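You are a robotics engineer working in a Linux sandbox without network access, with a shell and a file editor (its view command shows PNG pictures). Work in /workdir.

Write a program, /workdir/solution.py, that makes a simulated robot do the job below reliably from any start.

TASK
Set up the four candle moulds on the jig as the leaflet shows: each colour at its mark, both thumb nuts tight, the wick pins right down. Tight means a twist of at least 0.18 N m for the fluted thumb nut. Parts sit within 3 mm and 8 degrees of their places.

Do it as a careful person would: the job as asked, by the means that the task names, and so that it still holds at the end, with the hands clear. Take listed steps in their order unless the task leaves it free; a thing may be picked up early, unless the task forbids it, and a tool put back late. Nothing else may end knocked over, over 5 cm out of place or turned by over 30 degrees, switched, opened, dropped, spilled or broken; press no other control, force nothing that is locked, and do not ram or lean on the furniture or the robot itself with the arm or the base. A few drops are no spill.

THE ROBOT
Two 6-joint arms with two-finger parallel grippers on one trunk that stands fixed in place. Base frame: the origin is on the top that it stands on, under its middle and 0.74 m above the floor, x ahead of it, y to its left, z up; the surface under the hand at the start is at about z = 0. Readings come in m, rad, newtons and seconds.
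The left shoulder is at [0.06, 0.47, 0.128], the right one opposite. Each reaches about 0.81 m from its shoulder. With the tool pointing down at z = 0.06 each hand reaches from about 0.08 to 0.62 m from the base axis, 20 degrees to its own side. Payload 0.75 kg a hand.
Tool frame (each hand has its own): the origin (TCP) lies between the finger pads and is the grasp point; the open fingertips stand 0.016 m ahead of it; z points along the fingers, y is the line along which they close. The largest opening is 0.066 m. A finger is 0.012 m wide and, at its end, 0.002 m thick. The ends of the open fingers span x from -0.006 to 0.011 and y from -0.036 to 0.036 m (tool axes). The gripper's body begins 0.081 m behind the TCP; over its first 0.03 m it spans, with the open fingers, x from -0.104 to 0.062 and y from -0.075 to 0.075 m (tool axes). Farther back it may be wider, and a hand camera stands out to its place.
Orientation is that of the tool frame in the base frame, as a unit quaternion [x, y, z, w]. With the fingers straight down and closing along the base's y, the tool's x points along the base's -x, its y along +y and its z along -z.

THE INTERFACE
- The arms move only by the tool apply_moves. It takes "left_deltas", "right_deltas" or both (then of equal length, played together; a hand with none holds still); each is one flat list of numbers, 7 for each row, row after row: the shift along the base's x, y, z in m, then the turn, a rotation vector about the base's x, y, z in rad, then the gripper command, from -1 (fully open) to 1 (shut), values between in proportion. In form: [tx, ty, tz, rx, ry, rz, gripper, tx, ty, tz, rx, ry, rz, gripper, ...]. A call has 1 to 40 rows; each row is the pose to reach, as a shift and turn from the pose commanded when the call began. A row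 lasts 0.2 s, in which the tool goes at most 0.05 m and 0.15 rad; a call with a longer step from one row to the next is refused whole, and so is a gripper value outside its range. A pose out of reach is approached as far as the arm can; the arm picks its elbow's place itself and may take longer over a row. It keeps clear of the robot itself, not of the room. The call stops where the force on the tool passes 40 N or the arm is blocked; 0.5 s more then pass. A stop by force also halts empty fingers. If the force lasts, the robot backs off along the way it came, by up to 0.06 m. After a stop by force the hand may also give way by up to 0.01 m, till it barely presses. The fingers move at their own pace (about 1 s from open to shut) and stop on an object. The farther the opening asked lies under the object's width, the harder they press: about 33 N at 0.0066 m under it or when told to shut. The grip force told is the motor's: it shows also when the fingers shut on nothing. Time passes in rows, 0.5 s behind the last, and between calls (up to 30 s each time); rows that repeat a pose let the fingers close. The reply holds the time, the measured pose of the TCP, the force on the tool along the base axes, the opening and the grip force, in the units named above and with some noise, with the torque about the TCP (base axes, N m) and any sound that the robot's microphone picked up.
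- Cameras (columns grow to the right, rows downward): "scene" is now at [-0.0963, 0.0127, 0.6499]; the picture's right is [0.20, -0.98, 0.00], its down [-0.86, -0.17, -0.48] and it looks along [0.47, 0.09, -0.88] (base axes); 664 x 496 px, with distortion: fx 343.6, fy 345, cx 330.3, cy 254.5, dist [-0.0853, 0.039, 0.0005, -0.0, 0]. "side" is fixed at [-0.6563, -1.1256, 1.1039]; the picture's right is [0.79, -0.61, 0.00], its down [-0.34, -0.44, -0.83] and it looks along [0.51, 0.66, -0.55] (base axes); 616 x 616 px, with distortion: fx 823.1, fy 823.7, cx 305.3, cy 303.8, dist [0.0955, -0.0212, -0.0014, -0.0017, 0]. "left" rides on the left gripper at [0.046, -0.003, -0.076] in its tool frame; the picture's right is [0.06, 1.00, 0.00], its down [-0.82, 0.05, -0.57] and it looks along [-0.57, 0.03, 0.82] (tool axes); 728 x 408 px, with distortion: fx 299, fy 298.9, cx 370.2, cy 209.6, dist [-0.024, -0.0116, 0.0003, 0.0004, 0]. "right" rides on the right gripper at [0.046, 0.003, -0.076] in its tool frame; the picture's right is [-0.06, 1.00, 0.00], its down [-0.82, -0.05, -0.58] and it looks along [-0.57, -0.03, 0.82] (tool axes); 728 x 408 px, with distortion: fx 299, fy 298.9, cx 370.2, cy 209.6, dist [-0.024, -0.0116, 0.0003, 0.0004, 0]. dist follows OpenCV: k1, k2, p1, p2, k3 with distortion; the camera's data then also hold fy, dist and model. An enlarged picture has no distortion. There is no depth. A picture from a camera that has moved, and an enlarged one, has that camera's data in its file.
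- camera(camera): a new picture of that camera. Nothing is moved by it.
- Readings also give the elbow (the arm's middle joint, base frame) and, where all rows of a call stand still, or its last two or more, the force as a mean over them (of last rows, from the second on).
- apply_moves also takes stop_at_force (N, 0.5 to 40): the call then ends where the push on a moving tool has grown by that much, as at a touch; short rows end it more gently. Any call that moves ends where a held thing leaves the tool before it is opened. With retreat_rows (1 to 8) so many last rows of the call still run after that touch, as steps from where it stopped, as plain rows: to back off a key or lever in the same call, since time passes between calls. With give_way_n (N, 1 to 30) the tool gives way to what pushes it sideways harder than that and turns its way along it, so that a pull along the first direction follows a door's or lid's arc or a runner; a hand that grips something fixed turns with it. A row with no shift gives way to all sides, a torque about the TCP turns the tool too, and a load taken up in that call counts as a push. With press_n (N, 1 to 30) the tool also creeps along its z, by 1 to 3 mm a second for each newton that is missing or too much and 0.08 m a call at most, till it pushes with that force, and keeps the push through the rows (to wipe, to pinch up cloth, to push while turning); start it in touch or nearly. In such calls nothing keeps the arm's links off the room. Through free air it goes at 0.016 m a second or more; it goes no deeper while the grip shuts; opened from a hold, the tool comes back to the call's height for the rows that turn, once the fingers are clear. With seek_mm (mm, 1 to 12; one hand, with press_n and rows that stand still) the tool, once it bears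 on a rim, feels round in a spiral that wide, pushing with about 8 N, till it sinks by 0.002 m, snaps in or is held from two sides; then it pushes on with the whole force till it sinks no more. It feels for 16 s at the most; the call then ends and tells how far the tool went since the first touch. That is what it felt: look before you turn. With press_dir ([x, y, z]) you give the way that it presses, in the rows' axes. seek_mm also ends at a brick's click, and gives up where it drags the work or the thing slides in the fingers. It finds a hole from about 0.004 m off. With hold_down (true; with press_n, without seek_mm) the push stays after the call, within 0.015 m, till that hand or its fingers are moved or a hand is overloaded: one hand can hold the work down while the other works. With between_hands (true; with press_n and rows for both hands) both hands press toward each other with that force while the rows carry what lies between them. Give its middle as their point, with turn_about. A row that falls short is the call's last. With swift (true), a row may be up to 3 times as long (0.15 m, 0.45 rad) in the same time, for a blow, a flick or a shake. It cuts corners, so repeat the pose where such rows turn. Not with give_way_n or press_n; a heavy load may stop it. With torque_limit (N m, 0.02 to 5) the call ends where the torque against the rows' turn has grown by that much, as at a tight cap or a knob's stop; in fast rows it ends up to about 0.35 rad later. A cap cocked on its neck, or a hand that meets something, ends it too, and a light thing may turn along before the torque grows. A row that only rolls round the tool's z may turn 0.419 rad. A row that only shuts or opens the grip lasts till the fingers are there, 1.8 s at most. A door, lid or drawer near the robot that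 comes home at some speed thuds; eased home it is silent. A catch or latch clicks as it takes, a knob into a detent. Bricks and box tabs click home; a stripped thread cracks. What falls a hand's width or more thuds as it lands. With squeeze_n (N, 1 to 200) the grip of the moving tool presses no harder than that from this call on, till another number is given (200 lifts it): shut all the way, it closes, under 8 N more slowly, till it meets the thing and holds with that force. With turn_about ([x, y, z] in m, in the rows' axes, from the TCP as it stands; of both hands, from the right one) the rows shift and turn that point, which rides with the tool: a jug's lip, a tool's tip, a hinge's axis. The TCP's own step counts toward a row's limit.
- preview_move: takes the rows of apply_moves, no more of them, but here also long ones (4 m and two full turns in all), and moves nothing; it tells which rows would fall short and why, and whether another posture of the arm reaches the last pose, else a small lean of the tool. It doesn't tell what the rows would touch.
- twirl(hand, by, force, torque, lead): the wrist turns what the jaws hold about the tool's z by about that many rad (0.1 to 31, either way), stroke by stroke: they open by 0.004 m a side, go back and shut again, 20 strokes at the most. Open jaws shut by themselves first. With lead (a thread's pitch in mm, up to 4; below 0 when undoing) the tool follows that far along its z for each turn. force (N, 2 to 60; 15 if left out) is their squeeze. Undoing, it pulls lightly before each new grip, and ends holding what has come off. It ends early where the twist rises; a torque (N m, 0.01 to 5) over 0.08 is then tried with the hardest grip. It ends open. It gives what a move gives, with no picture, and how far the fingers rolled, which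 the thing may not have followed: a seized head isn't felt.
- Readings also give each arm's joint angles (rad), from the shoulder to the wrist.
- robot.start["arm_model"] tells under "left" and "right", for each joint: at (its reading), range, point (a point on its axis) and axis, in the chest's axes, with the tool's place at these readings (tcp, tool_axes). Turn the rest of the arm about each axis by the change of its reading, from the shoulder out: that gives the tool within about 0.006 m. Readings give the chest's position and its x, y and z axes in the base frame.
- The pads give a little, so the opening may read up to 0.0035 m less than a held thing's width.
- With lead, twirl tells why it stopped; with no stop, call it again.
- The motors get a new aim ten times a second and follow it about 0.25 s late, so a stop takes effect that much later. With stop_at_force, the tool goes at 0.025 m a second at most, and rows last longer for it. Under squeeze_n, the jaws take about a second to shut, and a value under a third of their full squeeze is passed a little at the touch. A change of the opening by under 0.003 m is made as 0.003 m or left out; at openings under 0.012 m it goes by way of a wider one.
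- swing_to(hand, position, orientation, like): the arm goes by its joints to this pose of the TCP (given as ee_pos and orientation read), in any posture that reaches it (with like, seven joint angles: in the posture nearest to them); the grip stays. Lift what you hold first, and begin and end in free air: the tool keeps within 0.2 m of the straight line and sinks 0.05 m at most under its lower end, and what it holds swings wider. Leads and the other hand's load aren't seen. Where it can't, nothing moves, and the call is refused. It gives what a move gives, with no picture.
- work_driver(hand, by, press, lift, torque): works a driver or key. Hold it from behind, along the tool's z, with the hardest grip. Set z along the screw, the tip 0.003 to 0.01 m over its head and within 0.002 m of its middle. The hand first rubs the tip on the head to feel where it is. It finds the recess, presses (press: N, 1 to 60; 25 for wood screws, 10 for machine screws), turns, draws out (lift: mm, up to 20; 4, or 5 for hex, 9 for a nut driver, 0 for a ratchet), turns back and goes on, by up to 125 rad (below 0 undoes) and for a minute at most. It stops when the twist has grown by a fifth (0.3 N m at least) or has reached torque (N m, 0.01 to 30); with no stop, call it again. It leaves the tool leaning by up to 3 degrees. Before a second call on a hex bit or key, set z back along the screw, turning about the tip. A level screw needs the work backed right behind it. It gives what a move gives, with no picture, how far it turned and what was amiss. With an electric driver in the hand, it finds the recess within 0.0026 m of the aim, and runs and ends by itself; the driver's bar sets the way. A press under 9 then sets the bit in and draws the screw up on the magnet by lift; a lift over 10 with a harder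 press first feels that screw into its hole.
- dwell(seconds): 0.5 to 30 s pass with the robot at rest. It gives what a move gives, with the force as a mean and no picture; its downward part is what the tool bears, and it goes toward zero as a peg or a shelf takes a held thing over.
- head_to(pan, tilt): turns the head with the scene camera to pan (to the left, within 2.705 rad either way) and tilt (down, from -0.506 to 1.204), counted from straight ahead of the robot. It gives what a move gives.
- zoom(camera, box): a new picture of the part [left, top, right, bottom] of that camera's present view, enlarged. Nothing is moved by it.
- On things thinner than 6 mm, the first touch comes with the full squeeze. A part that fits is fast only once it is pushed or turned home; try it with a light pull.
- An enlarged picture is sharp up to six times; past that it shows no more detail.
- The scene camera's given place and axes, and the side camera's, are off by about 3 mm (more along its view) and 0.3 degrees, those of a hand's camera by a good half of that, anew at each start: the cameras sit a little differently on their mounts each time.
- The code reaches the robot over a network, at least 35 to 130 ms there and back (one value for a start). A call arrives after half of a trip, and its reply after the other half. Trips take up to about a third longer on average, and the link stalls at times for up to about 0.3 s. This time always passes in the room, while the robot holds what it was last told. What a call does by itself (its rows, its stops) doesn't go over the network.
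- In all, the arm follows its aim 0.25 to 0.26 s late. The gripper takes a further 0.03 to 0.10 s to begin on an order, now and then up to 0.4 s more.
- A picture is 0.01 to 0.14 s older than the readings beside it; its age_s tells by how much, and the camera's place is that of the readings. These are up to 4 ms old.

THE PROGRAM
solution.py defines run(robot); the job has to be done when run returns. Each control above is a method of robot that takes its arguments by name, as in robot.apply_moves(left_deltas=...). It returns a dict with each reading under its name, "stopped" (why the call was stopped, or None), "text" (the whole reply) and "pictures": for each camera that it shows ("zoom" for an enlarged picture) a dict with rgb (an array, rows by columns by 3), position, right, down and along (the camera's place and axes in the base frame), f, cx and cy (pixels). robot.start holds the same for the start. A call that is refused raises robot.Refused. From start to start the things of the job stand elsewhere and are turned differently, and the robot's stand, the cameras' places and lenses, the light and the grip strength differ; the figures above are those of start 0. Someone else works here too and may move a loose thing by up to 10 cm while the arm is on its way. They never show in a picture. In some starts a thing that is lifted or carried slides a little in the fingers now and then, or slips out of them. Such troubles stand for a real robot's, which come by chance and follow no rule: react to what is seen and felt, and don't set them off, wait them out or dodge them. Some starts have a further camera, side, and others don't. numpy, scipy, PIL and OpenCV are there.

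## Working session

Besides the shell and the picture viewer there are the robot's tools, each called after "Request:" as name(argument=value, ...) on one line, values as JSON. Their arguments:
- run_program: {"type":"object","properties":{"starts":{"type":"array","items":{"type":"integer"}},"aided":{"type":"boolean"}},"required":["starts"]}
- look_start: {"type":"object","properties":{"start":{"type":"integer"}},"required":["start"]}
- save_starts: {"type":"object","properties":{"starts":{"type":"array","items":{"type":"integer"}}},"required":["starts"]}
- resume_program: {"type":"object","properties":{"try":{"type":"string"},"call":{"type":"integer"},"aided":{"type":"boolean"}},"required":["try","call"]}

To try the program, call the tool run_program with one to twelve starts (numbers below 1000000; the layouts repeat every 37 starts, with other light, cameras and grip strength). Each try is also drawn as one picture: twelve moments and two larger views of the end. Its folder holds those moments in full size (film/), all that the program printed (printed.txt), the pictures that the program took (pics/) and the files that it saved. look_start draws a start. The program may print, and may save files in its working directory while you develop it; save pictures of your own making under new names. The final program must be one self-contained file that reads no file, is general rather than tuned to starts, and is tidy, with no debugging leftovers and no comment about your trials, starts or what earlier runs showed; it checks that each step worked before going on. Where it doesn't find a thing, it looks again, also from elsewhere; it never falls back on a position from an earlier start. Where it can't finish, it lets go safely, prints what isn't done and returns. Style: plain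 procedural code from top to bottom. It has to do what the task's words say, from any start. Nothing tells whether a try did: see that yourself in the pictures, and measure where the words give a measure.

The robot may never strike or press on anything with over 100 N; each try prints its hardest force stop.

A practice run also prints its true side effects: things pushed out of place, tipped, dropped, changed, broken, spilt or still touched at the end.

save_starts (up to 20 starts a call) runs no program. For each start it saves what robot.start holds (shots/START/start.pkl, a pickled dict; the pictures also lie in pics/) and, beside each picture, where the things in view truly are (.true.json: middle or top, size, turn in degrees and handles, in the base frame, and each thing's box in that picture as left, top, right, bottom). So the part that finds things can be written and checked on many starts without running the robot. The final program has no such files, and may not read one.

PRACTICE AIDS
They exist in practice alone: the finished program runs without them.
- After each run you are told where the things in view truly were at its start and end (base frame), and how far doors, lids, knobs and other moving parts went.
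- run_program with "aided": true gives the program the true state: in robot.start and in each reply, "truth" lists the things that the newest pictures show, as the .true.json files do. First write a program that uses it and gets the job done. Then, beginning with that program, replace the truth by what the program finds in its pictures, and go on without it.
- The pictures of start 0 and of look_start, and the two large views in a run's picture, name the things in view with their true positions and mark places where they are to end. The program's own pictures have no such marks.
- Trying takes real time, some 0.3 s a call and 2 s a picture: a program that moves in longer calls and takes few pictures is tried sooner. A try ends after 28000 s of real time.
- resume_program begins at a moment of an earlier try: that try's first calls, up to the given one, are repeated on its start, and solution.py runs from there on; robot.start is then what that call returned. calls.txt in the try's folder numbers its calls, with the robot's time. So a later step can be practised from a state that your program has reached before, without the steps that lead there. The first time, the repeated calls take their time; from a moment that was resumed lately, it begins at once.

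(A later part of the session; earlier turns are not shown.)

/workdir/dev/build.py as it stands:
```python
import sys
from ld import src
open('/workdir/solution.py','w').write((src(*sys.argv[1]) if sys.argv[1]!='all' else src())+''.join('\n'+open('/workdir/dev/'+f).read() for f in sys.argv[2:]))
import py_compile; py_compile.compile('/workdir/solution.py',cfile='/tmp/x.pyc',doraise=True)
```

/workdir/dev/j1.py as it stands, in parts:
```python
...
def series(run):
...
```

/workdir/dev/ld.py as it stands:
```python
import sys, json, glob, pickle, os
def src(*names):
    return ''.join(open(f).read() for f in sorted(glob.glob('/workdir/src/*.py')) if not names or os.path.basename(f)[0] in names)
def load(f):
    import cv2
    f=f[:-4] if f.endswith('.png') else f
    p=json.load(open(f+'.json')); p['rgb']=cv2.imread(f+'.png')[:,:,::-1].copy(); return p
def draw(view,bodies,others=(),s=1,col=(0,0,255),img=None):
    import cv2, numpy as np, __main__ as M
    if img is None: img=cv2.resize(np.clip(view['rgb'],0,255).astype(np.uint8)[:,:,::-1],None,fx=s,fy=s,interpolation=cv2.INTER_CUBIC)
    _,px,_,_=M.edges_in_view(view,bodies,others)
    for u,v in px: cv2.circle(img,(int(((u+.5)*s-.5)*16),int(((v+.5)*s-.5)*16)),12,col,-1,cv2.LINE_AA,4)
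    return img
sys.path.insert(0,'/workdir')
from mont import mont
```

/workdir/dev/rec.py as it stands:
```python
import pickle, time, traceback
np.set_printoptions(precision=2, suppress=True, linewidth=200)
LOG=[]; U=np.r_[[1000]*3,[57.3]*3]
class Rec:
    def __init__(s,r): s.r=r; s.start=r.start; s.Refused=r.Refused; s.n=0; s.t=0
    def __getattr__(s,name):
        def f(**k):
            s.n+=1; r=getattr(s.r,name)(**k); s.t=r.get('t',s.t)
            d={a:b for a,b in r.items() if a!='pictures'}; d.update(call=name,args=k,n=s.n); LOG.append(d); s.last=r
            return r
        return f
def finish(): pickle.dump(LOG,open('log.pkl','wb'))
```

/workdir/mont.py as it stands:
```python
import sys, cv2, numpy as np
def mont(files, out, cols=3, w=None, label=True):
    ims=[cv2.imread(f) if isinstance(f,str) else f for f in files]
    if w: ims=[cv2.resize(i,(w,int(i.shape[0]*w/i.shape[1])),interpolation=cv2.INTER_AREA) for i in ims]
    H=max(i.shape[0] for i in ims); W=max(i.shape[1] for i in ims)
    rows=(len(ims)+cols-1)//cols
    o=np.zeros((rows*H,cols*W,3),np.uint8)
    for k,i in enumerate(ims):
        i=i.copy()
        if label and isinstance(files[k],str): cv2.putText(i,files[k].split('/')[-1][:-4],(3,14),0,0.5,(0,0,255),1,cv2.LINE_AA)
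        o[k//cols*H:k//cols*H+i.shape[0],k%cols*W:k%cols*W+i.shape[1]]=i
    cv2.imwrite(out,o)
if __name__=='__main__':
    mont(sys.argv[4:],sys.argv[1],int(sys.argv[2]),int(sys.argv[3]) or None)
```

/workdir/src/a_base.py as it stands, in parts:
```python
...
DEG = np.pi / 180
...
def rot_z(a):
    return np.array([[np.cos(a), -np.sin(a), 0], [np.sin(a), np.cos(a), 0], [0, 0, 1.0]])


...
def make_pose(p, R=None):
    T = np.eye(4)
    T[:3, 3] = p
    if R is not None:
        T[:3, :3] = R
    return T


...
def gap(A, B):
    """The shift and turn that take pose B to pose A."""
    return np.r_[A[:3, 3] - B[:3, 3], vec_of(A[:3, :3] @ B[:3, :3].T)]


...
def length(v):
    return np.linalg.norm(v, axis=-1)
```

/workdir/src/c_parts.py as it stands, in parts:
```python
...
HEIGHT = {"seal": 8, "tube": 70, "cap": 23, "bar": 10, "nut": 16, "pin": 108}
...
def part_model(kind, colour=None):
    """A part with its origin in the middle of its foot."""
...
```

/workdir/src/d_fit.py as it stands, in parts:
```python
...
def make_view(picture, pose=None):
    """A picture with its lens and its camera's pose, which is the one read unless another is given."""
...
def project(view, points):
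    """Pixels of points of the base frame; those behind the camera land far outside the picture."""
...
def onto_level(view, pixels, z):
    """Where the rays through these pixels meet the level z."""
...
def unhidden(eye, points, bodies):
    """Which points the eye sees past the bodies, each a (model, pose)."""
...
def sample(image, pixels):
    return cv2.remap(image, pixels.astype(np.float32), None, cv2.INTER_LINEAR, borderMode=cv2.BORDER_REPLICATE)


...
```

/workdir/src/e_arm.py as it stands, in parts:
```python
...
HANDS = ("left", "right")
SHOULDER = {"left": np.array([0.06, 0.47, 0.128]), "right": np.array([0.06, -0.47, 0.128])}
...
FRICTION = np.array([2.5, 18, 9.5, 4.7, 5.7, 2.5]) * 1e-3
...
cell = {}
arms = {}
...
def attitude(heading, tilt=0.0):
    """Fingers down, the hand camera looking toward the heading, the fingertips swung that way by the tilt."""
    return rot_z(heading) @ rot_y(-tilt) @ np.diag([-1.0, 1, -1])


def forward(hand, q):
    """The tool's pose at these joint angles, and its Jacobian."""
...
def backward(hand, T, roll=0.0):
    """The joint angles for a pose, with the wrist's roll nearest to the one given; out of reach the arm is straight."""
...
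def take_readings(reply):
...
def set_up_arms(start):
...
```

```bash
cd /workdir/dev; cat > e5.py <<'E'
def run(robot):
    robot=cell['robot']=Rec(robot); set_up_arms(robot.start)
    try: body(robot)
    except Exception: traceback.print_exc()
    finish()
def body(robot):
    rng=np.random.default_rng(1); q0={}; out=[]
    for h,s in zip(HANDS,(1,-1)):
        goal=make_pose([0.33,0.14*s,0.21],attitude(-60*s*DEG))
        r=take_readings(robot.swing_to(hand=h,position=list(goal[:3,3]),orientation=list(Rotation.from_matrix(goal[:3,:3]).as_quat())))
        arms[h]['command']=q0[h]=backward(h,goal)
    F=FRICTION; w=np.array([1,1,1,1,-1,1.]); b=-w*(2*F+.012); d=w*(F+.004)
    S={'A':[b,0*b],'B':[b,b,0*b,0*b],'C':[b,b,b*.3,b*.2,b*.1,0*b,0*b],'D':[d*k for k in(2.5,-2.2,1.9,-1.6,1.3,-1,.7,-.4,0)],
       'E':[d*k for k in(2,2,-1.5,-1.5,1.1,1.1,-.8,-.8,.5,.5,0,0)],'F':[-w*(2*F+.03)]*2+[-w*.02,-w*.01,0*b,0*b],'G':[d*k for k in(2.2,-2.2,2.2,-2.2,1.1,0)]}
    for t in range(11):
        for name,seq in S.items():
            k={}; c={}
            for h in HANDS:
                c[h]=q0[h]+rng.uniform(-.004,.004,6); st=forward(h,arms[h]['command'])[0]
                k[h+'_deltas']=[float(v) for x in seq for v in np.r_[gap(forward(h,c[h]+x)[0],st),-1]]; arms[h]['command']=c[h]
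            take_readings(robot.apply_moves(swift=False,**k) if name!='D' and name!='G' else robot.apply_moves(swift=True,**k)); a={h:arms[h]['q']-c[h] for h in HANDS}
            take_readings(robot.dwell(seconds=0.7))
            for h in HANDS: out.append((name,h,a[h],arms[h]['q']-c[h],forward(h,q0[h])[1]))
    pickle.dump(out,open('o.pkl','wb'))
E
python3 build.py abcdef rec.py e5.py
```

```text
(no output)
```

Request:
run_program(starts=[1,7])

```text
start 1: the program ran to its end; ended at 19 s after 13 calls; force stops 0; side effects: none; picture: runs/007_start1/film.png
truly, at the start (base frame, m): round mould seal middle [0.517, -0.282, 0.004], turned -128.0 degrees; round mould tube middle [0.389, 0.366, 0.035], turned -16.0 degrees; round centring cap middle [0.498, -0.017, 0.012], turned -85.0 degrees; wick pin middle [0.426, -0.251, 0.058], turned -90.0 degrees; square mould seal middle [0.395, -0.494, 0.004], turned -173.0 degrees; square mould tube middle [0.123, 0.147, 0.035], turned -132.0 degrees; square centring cap middle [0.514, 0.26, 0.012], turned -93.0 degrees; wick pin middle [0.426, -0.291, 0.058], turned -90.0 degrees; hexagonal mould seal middle [0.41, 0.461, 0.004], turned 109.0 degrees; hexagonal mould tube middle [0.118, -0.043, 0.035], turned 11.0 degrees; hexagonal centring cap middle [0.196, -0.21, 0.012], turned -100.0 degrees; wick pin middle [0.426, -0.331, 0.058], turned -90.0 degrees; octagonal mould seal middle [0.427, 0.278, 0.004], turned 119.0 degrees; octagonal mould tube middle [0.409, 0.141, 0.035], turned -54.0 degrees; octagonal centring cap middle [0.493, -0.126, 0.012], turned -4.0 degrees; wick pin middle [0.426, -0.371, 0.058], turned -90.0 degrees
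truly, at the end (base frame, m): round mould seal middle [0.517, -0.282, 0.004], turned -128.0 degrees; round mould tube middle [0.389, 0.366, 0.035], turned -16.0 degrees; round centring cap middle [0.498, -0.017, 0.012], turned -85.0 degrees; wick pin middle [0.426, -0.251, 0.058], turned -90.0 degrees; square mould seal middle [0.395, -0.494, 0.004], turned -173.0 degrees; square mould tube middle [0.123, 0.147, 0.035], turned -132.0 degrees; square centring cap middle [0.514, 0.26, 0.012], turned -93.0 degrees; wick pin middle [0.426, -0.291, 0.058], turned -90.0 degrees; hexagonal mould seal middle [0.41, 0.461, 0.004], turned 109.0 degrees; hexagonal mould tube middle [0.118, -0.043, 0.035], turned 11.0 degrees; hexagonal centring cap middle [0.196, -0.21, 0.012], turned -100.0 degrees; wick pin middle [0.426, -0.331, 0.058], turned -90.0 degrees; octagonal mould seal middle [0.427, 0.278, 0.004], turned 119.0 degrees; octagonal mould tube middle [0.409, 0.141, 0.035], turned -54.0 degrees; octagonal centring cap middle [0.493, -0.126, 0.012], turned -4.0 degrees; wick pin middle [0.426, -0.371, 0.058], turned -90.0 degrees
Traceback (most recent call last):
  File "solution.py", line 758, in run
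    try: body(robot)
         ~~~~^^^^^^^
  File "solution.py", line 776, in body
    take_readings(robot.apply_moves(swift=False,**k) if name!='D' and name!='G' else robot.apply_moves(swift=True,**k)); a={h:arms[h]['q']-c[h] for h in HANDS}
                  ~~~~~~~~~~~~~~~~~^^^^^^^^^^^^^^^^^
  File "solution.py", line 750, in f
    s.n+=1; r=getattr(s.r,name)(**k); s.t=r.get('t',s.t)
              ~~~~~~~~~~~~~~~~~^^^^^
Refused: row 1 steps farther than a row can; nothing moved

start 7: the program ran to its end; ended at 20 s after 13 calls; force stops 0; side effects: none; picture: runs/007_start7/film.png
truly, at the start (base frame, m): round mould seal middle [0.383, -0.443, 0.004], turned -10.0 degrees; round mould tube middle [0.55, 0.285, 0.035], turned 62.0 degrees; round centring cap middle [0.467, 0.059, 0.012], turned -176.0 degrees; wick pin middle [0.426, -0.251, 0.058], turned -90.0 degrees; square mould seal middle [0.248, -0.385, 0.004], turned 140.0 degrees; square mould tube middle [0.385, 0.353, 0.035], turned -36.0 degrees; square centring cap middle [0.507, 0.367, 0.012], turned -161.0 degrees; wick pin middle [0.426, -0.291, 0.058], turned -90.0 degrees; hexagonal mould seal middle [0.256, 0.412, 0.004], turned 51.0 degrees; hexagonal mould tube middle [0.398, 0.143, 0.035], turned 36.0 degrees; hexagonal centring cap middle [0.202, 0.018, 0.012], turned 42.0 degrees; wick pin middle [0.426, -0.331, 0.058], turned -90.0 degrees; octagonal mould seal middle [0.255, 0.243, 0.004], turned -7.0 degrees; octagonal mould tube middle [0.505, 0.189, 0.035], turned -143.0 degrees; octagonal centring cap middle [0.502, -0.218, 0.012], turned -97.0 degrees; wick pin middle [0.426, -0.371, 0.058], turned -90.0 degrees
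truly, at the end (base frame, m): round mould seal middle [0.383, -0.443, 0.004], turned -10.0 degrees; round mould tube middle [0.55, 0.285, 0.035], turned 62.0 degrees; round centring cap middle [0.467, 0.059, 0.012], turned -176.0 degrees; wick pin middle [0.426, -0.251, 0.058], turned -90.0 degrees; square mould seal middle [0.248, -0.385, 0.004], turned 140.0 degrees; square mould tube middle [0.385, 0.353, 0.035], turned -36.0 degrees; square centring cap middle [0.507, 0.367, 0.012], turned -161.0 degrees; wick pin middle [0.426, -0.291, 0.058], turned -90.0 degrees; hexagonal mould seal middle [0.256, 0.412, 0.004], turned 51.0 degrees; hexagonal mould tube middle [0.398, 0.143, 0.035], turned 36.0 degrees; hexagonal centring cap middle [0.202, 0.018, 0.012], turned 42.0 degrees; wick pin middle [0.426, -0.331, 0.058], turned -90.0 degrees; octagonal mould seal middle [0.255, 0.243, 0.004], turned -7.0 degrees; octagonal mould tube middle [0.505, 0.189, 0.035], turned -143.0 degrees; octagonal centring cap middle [0.502, -0.218, 0.012], turned -97.0 degrees; wick pin middle [0.426, -0.371, 0.058], turned -90.0 degrees
Traceback (most recent call last):
  File "solution.py", line 758, in run
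    try: body(robot)
         ~~~~^^^^^^^
  File "solution.py", line 776, in body
    take_readings(robot.apply_moves(swift=False,**k) if name!='D' and name!='G' else robot.apply_moves(swift=True,**k)); a={h:arms[h]['q']-c[h] for h in HANDS}
                  ~~~~~~~~~~~~~~~~~^^^^^^^^^^^^^^^^^
  File "solution.py", line 750, in f
    s.n+=1; r=getattr(s.r,name)(**k); s.t=r.get('t',s.t)
              ~~~~~~~~~~~~~~~~~^^^^^
Refused: row 1 steps farther than a row can; nothing moved
```

```bash
cd /workdir/dev; sed -i 's/w=np.array(\[1,1,1,1,-1,1.\])/w=np.array([1,1,-1,1,1,1.])/; s/k\[h+._deltas.\]=\[float(v) for x in seq/k[h+"_deltas"]=[float(v) for x in [seq[0]*.5]+seq/; s/robot.apply_moves(swift=False,\*\*k) if name!=.D. and name!=.G. else robot.apply_moves(swift=True,\*\*k)/robot.apply_moves(swift=max(length(np.diff(np.reshape(v,(-1,7))[:,:3],axis=0,prepend=0)).max() for v in k.values()).item()>.049,**k)/' e5.py; grep -n swift e5.py; python3 build.py abcdef rec.py e5.py
```

```text
21:            take_readings(robot.apply_moves(swift=max(length(np.diff(np.reshape(v,(-1,7))[:,:3],axis=0,prepend=0)).max() for v in k.values()).item()>.049,**k)); a={h:arms[h]['q']-c[h] for h in HANDS}
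```

Request:
run_program(starts=[1,7])

```text
start 1: the program ran to its end; ended at 260 s after 156 calls; force stops 0; side effects: none; picture: runs/008_start1/film.png
truly, at the start (base frame, m): round mould seal middle [0.517, -0.282, 0.004], turned -128.0 degrees; round mould tube middle [0.389, 0.366, 0.035], turned -16.0 degrees; round centring cap middle [0.498, -0.017, 0.012], turned -85.0 degrees; wick pin middle [0.426, -0.251, 0.058], turned -90.0 degrees; square mould seal middle [0.395, -0.494, 0.004], turned -173.0 degrees; square mould tube middle [0.123, 0.147, 0.035], turned -132.0 degrees; square centring cap middle [0.514, 0.26, 0.012], turned -93.0 degrees; wick pin middle [0.426, -0.291, 0.058], turned -90.0 degrees; hexagonal mould seal middle [0.41, 0.461, 0.004], turned 109.0 degrees; hexagonal mould tube middle [0.118, -0.043, 0.035], turned 11.0 degrees; hexagonal centring cap middle [0.196, -0.21, 0.012], turned -100.0 degrees; wick pin middle [0.426, -0.331, 0.058], turned -90.0 degrees; octagonal mould seal middle [0.427, 0.278, 0.004], turned 119.0 degrees; octagonal mould tube middle [0.409, 0.141, 0.035], turned -54.0 degrees; octagonal centring cap middle [0.493, -0.126, 0.012], turned -4.0 degrees; wick pin middle [0.426, -0.371, 0.058], turned -90.0 degrees
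truly, at the end (base frame, m): round mould seal middle [0.517, -0.282, 0.004], turned -128.0 degrees; round mould tube middle [0.389, 0.366, 0.035], turned -16.0 degrees; round centring cap middle [0.498, -0.017, 0.012], turned -85.0 degrees; wick pin middle [0.426, -0.251, 0.058], turned -90.0 degrees; square mould seal middle [0.395, -0.494, 0.004], turned -173.0 degrees; square mould tube middle [0.123, 0.147, 0.035], turned -132.0 degrees; square centring cap middle [0.514, 0.26, 0.012], turned -93.0 degrees; wick pin middle [0.426, -0.291, 0.058], turned -90.0 degrees; hexagonal mould seal middle [0.41, 0.461, 0.004], turned 109.0 degrees; hexagonal mould tube middle [0.118, -0.043, 0.035], turned 11.0 degrees; hexagonal centring cap middle [0.196, -0.21, 0.012], turned -100.0 degrees; wick pin middle [0.426, -0.331, 0.058], turned -90.0 degrees; octagonal mould seal middle [0.427, 0.278, 0.004], turned 119.0 degrees; octagonal mould tube middle [0.409, 0.141, 0.035], turned -54.0 degrees; octagonal centring cap middle [0.493, -0.126, 0.012], turned -4.0 degrees; wick pin middle [0.426, -0.371, 0.058], turned -90.0 degrees

start 7: the program ran to its end; ended at 267 s after 156 calls; force stops 0; side effects: none; picture: runs/008_start7/film.png
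truly, at the start (base frame, m): round mould seal middle [0.383, -0.443, 0.004], turned -10.0 degrees; round mould tube middle [0.55, 0.285, 0.035], turned 62.0 degrees; round centring cap middle [0.467, 0.059, 0.012], turned -176.0 degrees; wick pin middle [0.426, -0.251, 0.058], turned -90.0 degrees; square mould seal middle [0.248, -0.385, 0.004], turned 140.0 degrees; square mould tube middle [0.385, 0.353, 0.035], turned -36.0 degrees; square centring cap middle [0.507, 0.367, 0.012], turned -161.0 degrees; wick pin middle [0.426, -0.291, 0.058], turned -90.0 degrees; hexagonal mould seal middle [0.256, 0.412, 0.004], turned 51.0 degrees; hexagonal mould tube middle [0.398, 0.143, 0.035], turned 36.0 degrees; hexagonal centring cap middle [0.202, 0.018, 0.012], turned 42.0 degrees; wick pin middle [0.426, -0.331, 0.058], turned -90.0 degrees; octagonal mould seal middle [0.255, 0.243, 0.004], turned -7.0 degrees; octagonal mould tube middle [0.505, 0.189, 0.035], turned -143.0 degrees; octagonal centring cap middle [0.502, -0.218, 0.012], turned -97.0 degrees; wick pin middle [0.426, -0.371, 0.058], turned -90.0 degrees
truly, at the end (base frame, m): round mould seal middle [0.383, -0.443, 0.004], turned -10.0 degrees; round mould tube middle [0.55, 0.285, 0.035], turned 62.0 degrees; round centring cap middle [0.467, 0.059, 0.012], turned -176.0 degrees; wick pin middle [0.426, -0.251, 0.058], turned -90.0 degrees; square mould seal middle [0.248, -0.385, 0.004], turned 140.0 degrees; square mould tube middle [0.385, 0.353, 0.035], turned -36.0 degrees; square centring cap middle [0.507, 0.367, 0.012], turned -161.0 degrees; wick pin middle [0.426, -0.291, 0.058], turned -90.0 degrees; hexagonal mould seal middle [0.256, 0.412, 0.004], turned 51.0 degrees;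 hexagonal mould tube middle [0.398, 0.143, 0.035], turned 36.0 degrees; hexagonal centring cap middle [0.202, 0.018, 0.012], turned 42.0 degrees; wick pin middle [0.426, -0.331, 0.058], turned -90.0 degrees; octagonal mould seal middle [0.255, 0.243, 0.004], turned -7.0 degrees; octagonal mould tube middle [0.505, 0.189, 0.035], turned -143.0 degrees; octagonal centring cap middle [0.502, -0.218, 0.012], turned -97.0 degrees; wick pin middle [0.426, -0.371, 0.058], turned -90.0 degrees
```

```bash
cd /workdir/dev; cat > j2.py <<'E'
import pickle,numpy as np
np.set_printoptions(precision=1,suppress=True,linewidth=200,formatter={'float':lambda x:'%5.1f'%x})
O={s:pickle.load(open(f'../runs/008_start{s}/o.pkl','rb')) for s in(1,7)}
for n in 'ABCDEFG':
    for k in(2,3):
        G=[np.array([o[k] for o in O[s] if o[0]==n and o[1]==h])*1000 for s in O for h in('left','right')]; Js=[[o[4] for o in O[s] if o[1]==h][0] for s in O for h in('left','right')]
        R=np.vstack([g-g.mean(0) for g in G]); X=np.vstack([(g-g.mean(0))@J[:3].T for g,J in zip(G,Js)])
        print(n,k,'mean',np.mean([g.mean(0) for g in G],0),'between',np.std([g.mean(0) for g in G],0),'std',R.std(0),'lat %.2f z %.2f'%(np.sqrt((X[:,:2]**2).sum(1).mean()),X[:,2].std()))
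print(np.array([o[2] for o in O[1] if o[1]=='left' and o[0] in 'B']).T*1000)
print(np.array([o[2] for o in O[1] if o[1]=='left' and o[0] in 'E']).T*1000)
E
python3 j2.py
```

```text
A 2 mean [ -2.7   6.4  11.6  -3.6  -2.1  -2.6] between [  0.3   0.9   1.9   0.6   1.4   0.5] std [  2.2   2.5   4.4   2.0   3.3   3.1] lat 1.03 z 1.22
A 3 mean [ -1.8   6.8   9.6  -3.1  -0.7  -1.8] between [  0.4   0.8   2.1   0.5   1.4   0.5] std [  2.1   2.5   4.5   1.9   3.5   2.9] lat 1.04 z 1.22
B 2 mean [ -2.8   3.2  12.4  -2.1  -3.5  -3.2] between [  0.4   0.8   0.6   0.5   0.8   1.4] std [  2.1   3.4   6.1   1.7   3.6   2.9] lat 1.29 z 0.85
B 3 mean [ -2.5   4.0  10.8  -2.0  -2.8  -3.0] between [  0.4   0.4   0.7   0.5   0.6   1.4] std [  2.0   3.4   6.2   1.6   3.8   2.9] lat 1.28 z 0.84
C 2 mean [ -2.1   4.3  10.3  -3.2  -1.4  -1.7] between [  0.4   1.0   0.9   0.5   1.7   0.9] std [  1.3   2.4   3.8   1.5   3.2   2.5] lat 0.76 z 0.68
C 3 mean [ -1.9   4.7   9.3  -3.0  -1.2  -1.7] between [  0.4   0.9   1.1   0.5   1.8   0.9] std [  1.3   2.5   3.8   1.6   3.2   2.6] lat 0.74 z 0.68
D 2 mean [ -0.4  26.1   5.0  -0.9   1.4   0.3] between [  0.5   1.7   1.6   0.4   0.8   1.1] std [  1.8   3.7   5.3   1.3   3.8   2.1] lat 1.18 z 1.72
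D 3 mean [ -0.4  25.9   4.6  -0.6   1.6   0.2] between [  0.5   1.6   1.5   0.5   0.8   1.1] std [  1.7   3.6   5.0   1.5   3.9   2.1] lat 1.13 z 1.71
E 2 mean [ -0.2  23.4   4.0   0.8   2.9   0.2] between [  0.5   0.7   1.0   0.8   0.8   0.4] std [  2.0   3.6   5.5   1.7   3.7   2.3] lat 1.15 z 1.40
E 3 mean [ -0.3  23.2   3.8   0.8   2.7   0.3] between [  0.5   0.8   1.1   0.8   1.0   0.4] std [  2.0   3.5   5.3   1.7   3.7   2.2] lat 1.11 z 1.38
F 2 mean [ -3.0   3.1  12.5  -3.3  -2.5  -2.3] between [  0.6   1.2   1.7   0.4   0.6   1.1] std [  1.8   3.7   5.3   1.7   3.8   2.2] lat 1.08 z 0.82
F 3 mean [ -2.7   3.7  10.9  -3.2  -2.0  -2.1] between [  0.7   1.2   1.5   0.5   0.5   1.3] std [  1.8   3.4   5.0   1.8   3.8   2.2] lat 1.05 z 0.79
G 2 mean [ -0.2  21.2   4.9   1.2   3.2   0.4] between [  0.6   1.3   2.0   0.7   1.9   0.5] std [  2.3   3.7   6.3   1.2   4.0   2.5] lat 1.38 z 1.42
G 3 mean [ -0.2  21.0   4.6   1.0   3.0   0.4] between [  0.6   1.2   2.0   0.7   1.8   0.5] std [  2.3   3.7   6.1   1.3   3.9   2.5] lat 1.39 z 1.36
[[ -3.0  -4.0  -4.8  -4.0  -4.2   0.6   0.1   0.3  -2.7  -1.2  -3.8]
 [  6.2   1.4   8.5   2.4   0.8  -1.9   1.5   1.7   5.2   2.5   3.9]
 [ 10.8  15.6   6.2   7.7  16.6  20.3   8.0  13.8   8.5  12.7   9.5]
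 [ -2.8  -2.2  -3.5  -3.5  -2.8  -2.2  -2.5  -3.4  -3.1  -0.2  -2.1]
 [ -4.0  -8.3  -4.3   1.1  -3.1  -7.6  -1.4  -7.7  -6.1  -2.9   0.9]
 [ -4.7  -2.4  -1.4  -2.2  -4.1   4.8   2.5  -1.7   2.1   0.3  -3.6]]
[[  0.1   3.0  -1.8   2.0  -0.4   5.6   1.7  -2.3  -1.1  -1.2  -4.7]
 [ 25.3  26.8  21.0  26.6  26.7  22.1  21.6  25.0  24.8  24.8  18.9]
 [  3.1   2.8   0.6   9.7  -4.0   4.8   0.6   9.9  -6.1   5.7  11.8]
 [  0.9  -3.9   2.2   0.1  -2.0  -0.5   0.6   1.8   4.1   0.8   3.1]
 [  0.4   4.6   3.5  -3.8   9.2  -0.8   5.3  -2.4   7.4  -0.5  -5.5]
 [  0.5   2.2   0.1   2.5   3.1   3.3   1.9  -1.8  -0.4  -0.6  -0.9]]
```

```bash
cd /workdir/dev; cat > j3.py <<'E'
import pickle,numpy as np
np.set_printoptions(precision=1,suppress=True,linewidth=250,formatter={'float':lambda x:'%5.2f'%x})
O={s:pickle.load(open(f'../runs/008_start{s}/o.pkl','rb')) for s in(1,7)}
rng=np.random.default_rng(1); C=np.array([rng.uniform(-.004,.004,6) for _ in O[1]])*1000
RR={}
for s in O:
  for i,h in enumerate(('left','right')):
    D=O[s][i::2]; R=np.array([o[2] for o in D])*1000; R=(R.reshape(11,7,6)-R.reshape(11,7,6).mean(0)).reshape(77,6); J=D[0][4]; X=R@J.T; c=C[i::2]; RR[s,h]=R
    print(s,h,'cart std',X.std(0),'lag1',np.array([np.corrcoef(X[1:,k],X[:-1,k])[0,1] for k in range(6)]),'corr c',np.array([np.corrcoef(R[:,k],c[:,k])[0,1] for k in range(6)]))
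    if s==1 and i==0: print(np.corrcoef(R.T)); print(np.linalg.lstsq(c,R,rcond=None)[0].T)
for h in('left','right'): print(np.array([np.corrcoef(RR[1,h][:,k],RR[7,h][:,k])[0,1] for k in range(6)]))
E
python3 j3.py
```

```text
1 left cart std [ 0.71  0.77  1.21  1.91  2.21  1.82] lag1 [ 0.29  0.19  0.02  0.20  0.20 -0.14] corr c [-0.10  0.05  0.17 -0.24 -0.13 -0.02]
[[ 1.00 -0.13  0.04 -0.19 -0.01  0.63]
 [-0.13  1.00 -0.53 -0.25  0.24 -0.19]
 [ 0.04 -0.53  1.00  0.11 -0.79  0.11]
 [-0.19 -0.25  0.11  1.00 -0.14 -0.12]
 [-0.01  0.24 -0.79 -0.14  1.00 -0.09]
 [ 0.63 -0.19  0.11 -0.12 -0.09  1.00]]
[[-0.10  0.03  0.14  0.04 -0.02  0.04]
 [ 0.12  0.10 -0.06  0.15 -0.24  0.07]
 [ 0.04  0.03  0.29  0.02  0.23  0.04]
 [-0.08 -0.06 -0.09 -0.19  0.15  0.08]
 [-0.01 -0.01 -0.24 -0.19 -0.14 -0.18]
 [-0.05 -0.18  0.24  0.07  0.10  0.00]]
1 right cart std [ 0.73  0.79  1.26  1.81  1.98  1.74] lag1 [ 0.18  0.19  0.02  0.08  0.01  0.06] corr c [-0.15  0.07 -0.05 -0.08  0.13 -0.10]
7 left cart std [ 0.95  0.78  1.19  2.33  2.07  1.94] lag1 [ 0.17  0.22 -0.02  0.15  0.13  0.02] corr c [-0.00 -0.13 -0.07  0.15  0.04  0.07]
7 right cart std [ 0.84  0.86  1.18  1.62  1.57  1.79] lag1 [ 0.16  0.13 -0.01  0.09 -0.22  0.02] corr c [-0.05  0.03  0.11  0.20  0.04 -0.18]
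[-0.00  0.04  0.05  0.21 -0.04 -0.05]
[ 0.03 -0.09  0.02 -0.07  0.08  0.23]
```

```bash
cd /workdir/dev; cat > j4.py <<'E'
from j1 import *
D=[]
for s in(1,2,3,4,5,7,8,9,10,13,15,17):
    for h,S in series(f'006_start{s}').items():
        for a,b in zip(S,S[1:]):
            if not b[2]: continue
            rows=[a[3]]+b[2]; d=np.diff(rows[-4:],axis=0); way=np.sign(d[-1]); ok=(np.abs(d.sum(0))>2*FRICTION+.01)&(np.abs(np.sign(d).sum(0))==len(d))&(np.abs(b[4]-a[4])>.008)
            q=b[4]; T,J=forward(h,q); D.append((s,h,q,way,ok,(b[3]-q)*1000,length((T[:3,3]-SHOULDER[h])[:2]),np.abs(d[-1])))
for j in range(6):
    E=[d for d in D if d[4][j]]
    A=np.array([[1,d[3][j],d[6]-.45,d[3][j]*(d[6]-.45),d[3][j]*d[7][j]*10] for d in E]); y=np.array([d[5][j] for d in E]); x=np.linalg.lstsq(A,y,rcond=None)[0]; r=y-A@x
    print(j,len(E),x,'res %.1f'%r.std(),'per start',np.array([np.mean([e*d[3][j] for e,d in zip(r,E) if d[0]==s]) for s in(1,2,3,4,5,7,8,9,10)]))
E
python3 j4.py; cat > mos.py <<'E'
from ld import *
import numpy as np, cv2
def mosaic(s):
    fs=sorted(glob.glob(f'/workdir/runs/006_start{s}/pics/*zoom.png')); P=[load(f) for f in fs]; f=np.mean([p['f'] for p in P]); 
    W,H=2900,1800; cx,cy=1450,900; out=np.zeros((H,W,3),np.uint8)
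    for p in P:
        k=f/p['f']; M=np.array([[k,0,cx-k*p['cx']],[0,k,cy-k*p['cy']]]); w=cv2.warpAffine(p['rgb'],M,(W,H)); m=cv2.warpAffine(np.ones(p['rgb'].shape[:2],np.float32),M,(W,H))>.99; out[m]=w[m]
    return dict(P[0],rgb=out,f=f,cx=cx,cy=cy),P
if __name__=='__main__':
    m,P=mosaic(13); print([(p['f'],p['cx'],p['cy']) for p in P])
    mont([m['rgb'][:,:,::-1],mosaic(10)[0]['rgb'][:,:,::-1]],'../pics/a.png',1,1450)
E
python3 mos.py
```

```text
0 65 [   1.4    3.1   18.1    1.9    3.3] res 2.3 per start [  -0.6   -0.4   -1.9    0.0   -0.6    2.2    1.2    1.1    0.9]
1 32 [ -22.8   17.6  -56.0   38.3    5.1] res 2.6 per start [   2.7   -0.9    0.5   -1.4    0.1   -3.7   -1.5    0.6    0.3]
2 113 [  -5.6    8.8   -0.7    0.4    1.3] res 3.7 per start [  -1.6    1.4    1.2    1.0    0.2   -1.7    0.7    0.0   -0.7]
3 3 [   0.2    2.2   -4.8    4.8    0.5] res 0.0 per start [   nan    nan    nan    nan    nan    nan    0.0   -0.0    nan]
4 119 [   0.0    4.8    5.6    0.5    1.7] res 3.4 per start [  -2.2    0.5    3.2    0.2    0.2   -0.0    0.1    0.5    1.1]
5 81 [   0.3    3.1    3.5    3.8    2.1] res 2.2 per start [   0.1    0.1    0.6    0.3    0.8   -0.9   -0.8   -0.4    0.0]
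[(1151.5, 1296.1, 765.6), (1146.0, 1290.8, 282.7), (1148.7, 1293.3, -199.5), (1159.1, 652.6, 764.1), (1197.2, 657.2, 283.1), (1172.1, 654.8, -203.9), (1158.4, -1.8, 763.9), (1196.0, -6.8, 283.3), (1171.3, -4.2, -203.7), (1152.6, -646.4, 766.3), (1147.0, -641.0, 282.8), (1150.9, -644.5, -200.3)]
numpy/_core/fromnumeric.py:3860: RuntimeWarning: Mean of empty slice.
  return _methods._mean(a, axis=axis, dtype=dtype,
numpy/_core/_methods.py:144: RuntimeWarning: invalid value encountered in scalar divide
  ret = ret.dtype.type(ret / rcount)
```

View /workdir/pics/a.png

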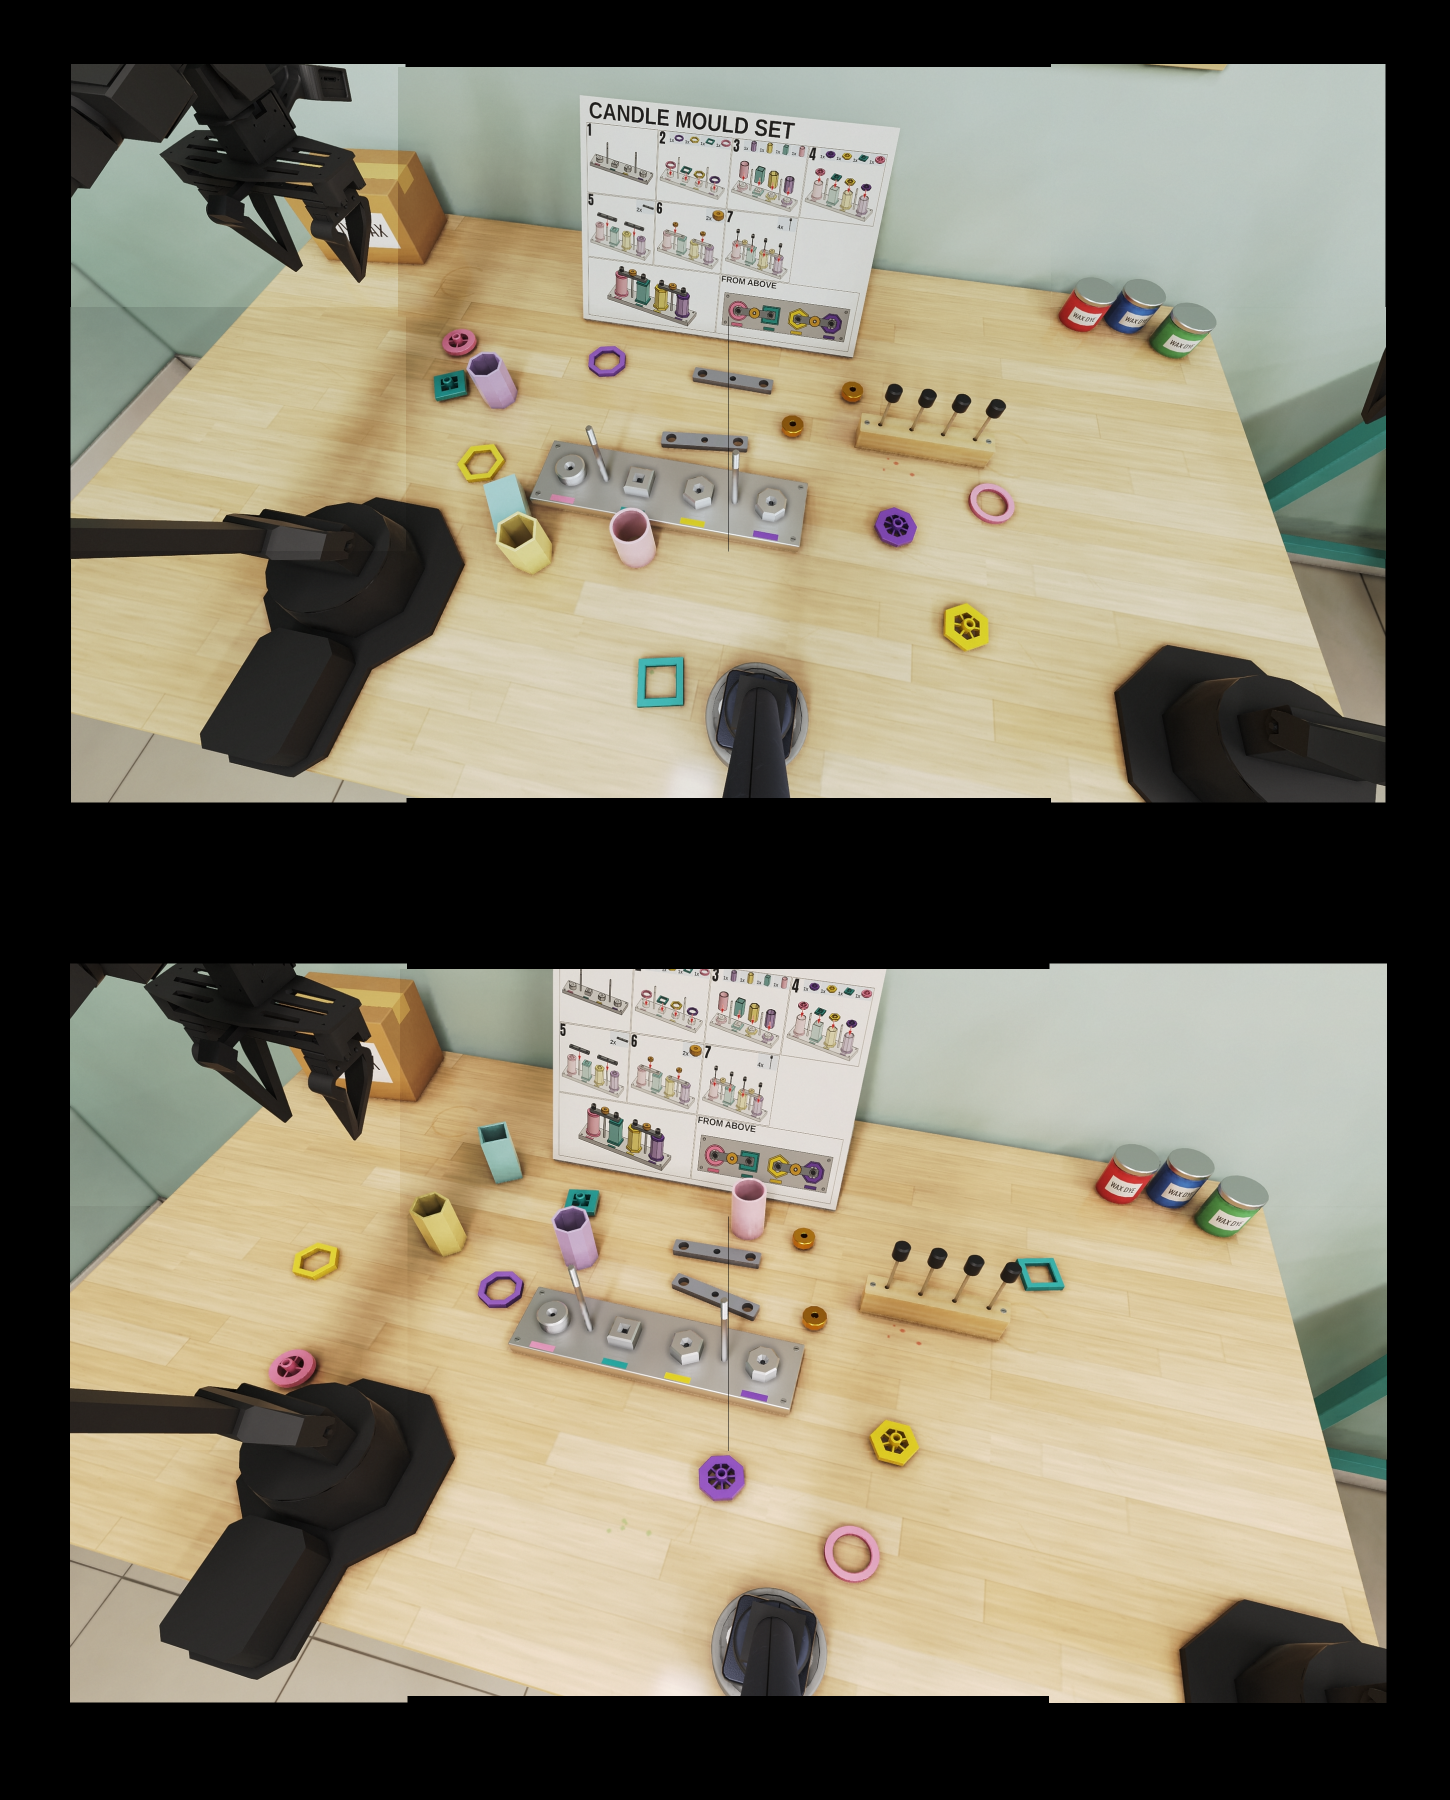

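```bash
cd /workdir/dev; cat > tr.py <<'E'
import pickle, numpy as np
COL={'round':'pink','square':'teal','hexagonal':'yellow','octagonal':'purple'}
def truth(T):
    T=T['things'] if isinstance(T,dict) else T; out=[]
    for t in T:
        w=t['name'].split(); kind=w[-1]; out.append((kind,COL.get(w[0]),t))
    return out
def truth_of(s): return truth(pickle.load(open(f'/workdir/shots/{s}/start.pkl','rb')).get('truth') or __import__('json').load(open(f'/workdir/shots/{s}/pics/000_scene.true.json')))
E
cat > c1.py <<'E'
from mos import *
from tr import *
exec(src())
np.set_printoptions(precision=2,suppress=True,linewidth=200)
R={}
for s in(1,2,3,4,5,7,8,9,10,13,15,17):
    m,_=mosaic(s); v=make_view(m); T=truth_of(s)
    G=np.array([(x,y,0) for x in np.arange(.05,.5,.01) for y in np.arange(-.3,.4,.01)]); lg=np.log(cv2.GaussianBlur(v['rgb'],(0,0),1)+12); wood=np.median(sample(lg,project(v,G)[None])[0],0)
    F=lambda c:np.c_[(c-wood)[:,0]-(c-wood)[:,1],(c-wood)[:,2]-(c-wood)[:,1],(c-wood).mean(1)]
    R.setdefault(('wood',''),[]).append(F(sample(lg,project(v,G)[None])[0]))
    print(s,np.exp(wood)-12,end=';')
    for kind,col,t in T:
        if t.get('tilt',0)>10: continue
        P=make_pose([*t['centre'][:2],t['centre'][2]-HEIGHT[kind]/2000],rot_z(t['yaw']*DEG)); c=project(v,np.array(t['centre'])+[0,0,.04*(kind=='pin')])
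        px=c+np.stack(np.meshgrid(np.arange(-60,60,2.),np.arange(-60,60,2.)),-1).reshape(-1,2); inside=~unhidden(v['pose'][:3,3],onto_level(v,px,-.001),[(part_model(kind,col),P)])
        R.setdefault((kind,col),[]).append(F(sample(lg,px[inside][None])[0]))
print()
for k,D in sorted(R.items(),key=lambda k:str(k[0][::-1])):
    M=np.array([np.median(d,0) for d in D]); A=np.vstack(D); print(k,'med',M.mean(0),'min',M.min(0),'max',M.max(0),'q15/85',np.percentile(A,15,0),np.percentile(A,85,0))
E
python3 c1.py
```

```text
1 [191.78 172.5  132.09];2 [188.71 175.69 135.46];3 [188.42 175.11 144.02];4 [201.41 181.17 132.22];5 [204.67 187.83 145.94];7 [222.09 201.99 157.35];8 [202.39 179.76 135.53];9 [213.9  189.59 137.45];10 [217.62 196.25 152.59];13 [202.03 186.43 143.46];15 [233.02 210.94 169.22];17 [235.58 194.99 138.97];
('wood', '') med [-0.01  0.01 -0.01] min [-0.01  0.   -0.01] max [-0.    0.02 -0.  ] q15/85 [-0.03 -0.07 -0.18] [0.04 0.13 0.06]
('cap', 'pink') med [ 0.31  0.39 -0.15] min [ 0.21  0.31 -0.63] max [0.46 0.44 0.04] q15/85 [ 0.2   0.11 -0.71] [0.56 0.43 0.03]
('seal', 'pink') med [ 0.15  0.29 -0.1 ] min [ 0.09  0.1  -0.56] max [0.19 0.39 0.07] q15/85 [ 0.07  0.03 -0.53] [0.35 0.37 0.08]
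('tube', 'pink') med [ 0.09  0.24 -0.04] min [ 0.04  0.18 -0.21] max [0.17 0.29 0.06] q15/85 [ 0.02  0.16 -0.6 ] [0.34 0.31 0.11]
('cap', 'purple') med [ 0.41  0.97 -0.4 ] min [ 0.38  0.89 -0.57] max [ 0.44  1.04 -0.3 ] q15/85 [ 0.29  0.59 -0.91] [ 0.44  1.05 -0.28]
('seal', 'purple') med [ 0.27  0.66 -0.28] min [ 0.18  0.26 -0.56] max [ 0.36  0.9  -0.17] q15/85 [ 0.12 -0.05 -0.58] [ 0.34  0.86 -0.17]
('tube', 'purple') med [ 0.09  0.35 -0.08] min [ 0.06  0.28 -0.19] max [ 0.13  0.4  -0.03] q15/85 [ 0.02  0.26 -0.77] [0.16 0.53 0.03]
('cap', 'teal') med [-1.08  0.17 -0.63] min [-1.22  0.11 -1.12] max [-0.78  0.21 -0.44] q15/85 [-1.28 -0.03 -1.14] [-0.08  0.19 -0.41]
('seal', 'teal') med [-0.82  0.15 -0.31] min [-1.01 -0.03 -0.45] max [-0.18  0.22 -0.23] q15/85 [-1.   -0.01 -0.72] [-0.04  0.23 -0.21]
('tube', 'teal') med [-0.23  0.17 -0.09] min [-0.29  0.11 -0.17] max [-0.18  0.2  -0.03] q15/85 [-0.47  0.08 -0.8 ] [-0.14  0.21  0.02]
('cap', 'yellow') med [-0.   -1.12 -0.35] min [-0.03 -1.24 -0.45] max [ 0.06 -0.97 -0.29] q15/85 [-0.03 -1.21 -0.77] [ 0.15 -0.65 -0.28]
('seal', 'yellow') med [ 0.02 -0.8  -0.28] min [-0.04 -0.97 -0.41] max [ 0.09 -0.25 -0.22] q15/85 [-0.04 -1.01 -0.52] [ 0.13 -0.21 -0.2 ]
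('tube', 'yellow') med [ 0.   -0.21 -0.11] min [-0.03 -0.3  -0.27] max [ 0.07 -0.09  0.  ] q15/85 [-0.04 -0.42 -0.7 ] [ 0.12 -0.07  0.04]
('pin', None) med [ 0.02  0.08 -1.26] min [-0.01 -0.   -1.46] max [ 0.08  0.13 -0.44] q15/85 [-0.07 -0.02 -1.53] [ 0.08  0.2  -0.2 ]
```

```bash
cd /workdir/dev; cat > c2.py <<'E'
from mos import *
exec(src())
ims=[]
def tint(rgb,wood):
    c=np.log(cv2.GaussianBlur(rgb,(0,0),1)+12)-wood; return np.dstack([c[...,0]-c[...,1],c[...,2]-c[...,1],c.mean(2)])
for s in(1,17):
    m,_=mosaic(s); v=make_view(m)
    G=np.array([(x,y,0) for x in np.arange(.05,.5,.01) for y in np.arange(-.3,.4,.01)]); lg=np.log(cv2.GaussianBlur(v['rgb'],(0,0),1)+12); wood=np.median(sample(lg,project(v,G)[None])[0],0)
    t=tint(v['rgb'],wood)[450:1250,600:2300]
    ims+=[m['rgb'][450:1250,600:2300,::-1],np.clip(128+np.dstack([t[...,1]*250,-t[...,0]*300-t[...,1]*100,t[...,0]*500]),0,255).astype(np.uint8)]
    if s==1: pickle.dump(t,open('/tmp/t.pkl','wb'))
mont(ims,'../pics/a.png',2,950)
E
python3 c2.py
```

```text
(no output)
```

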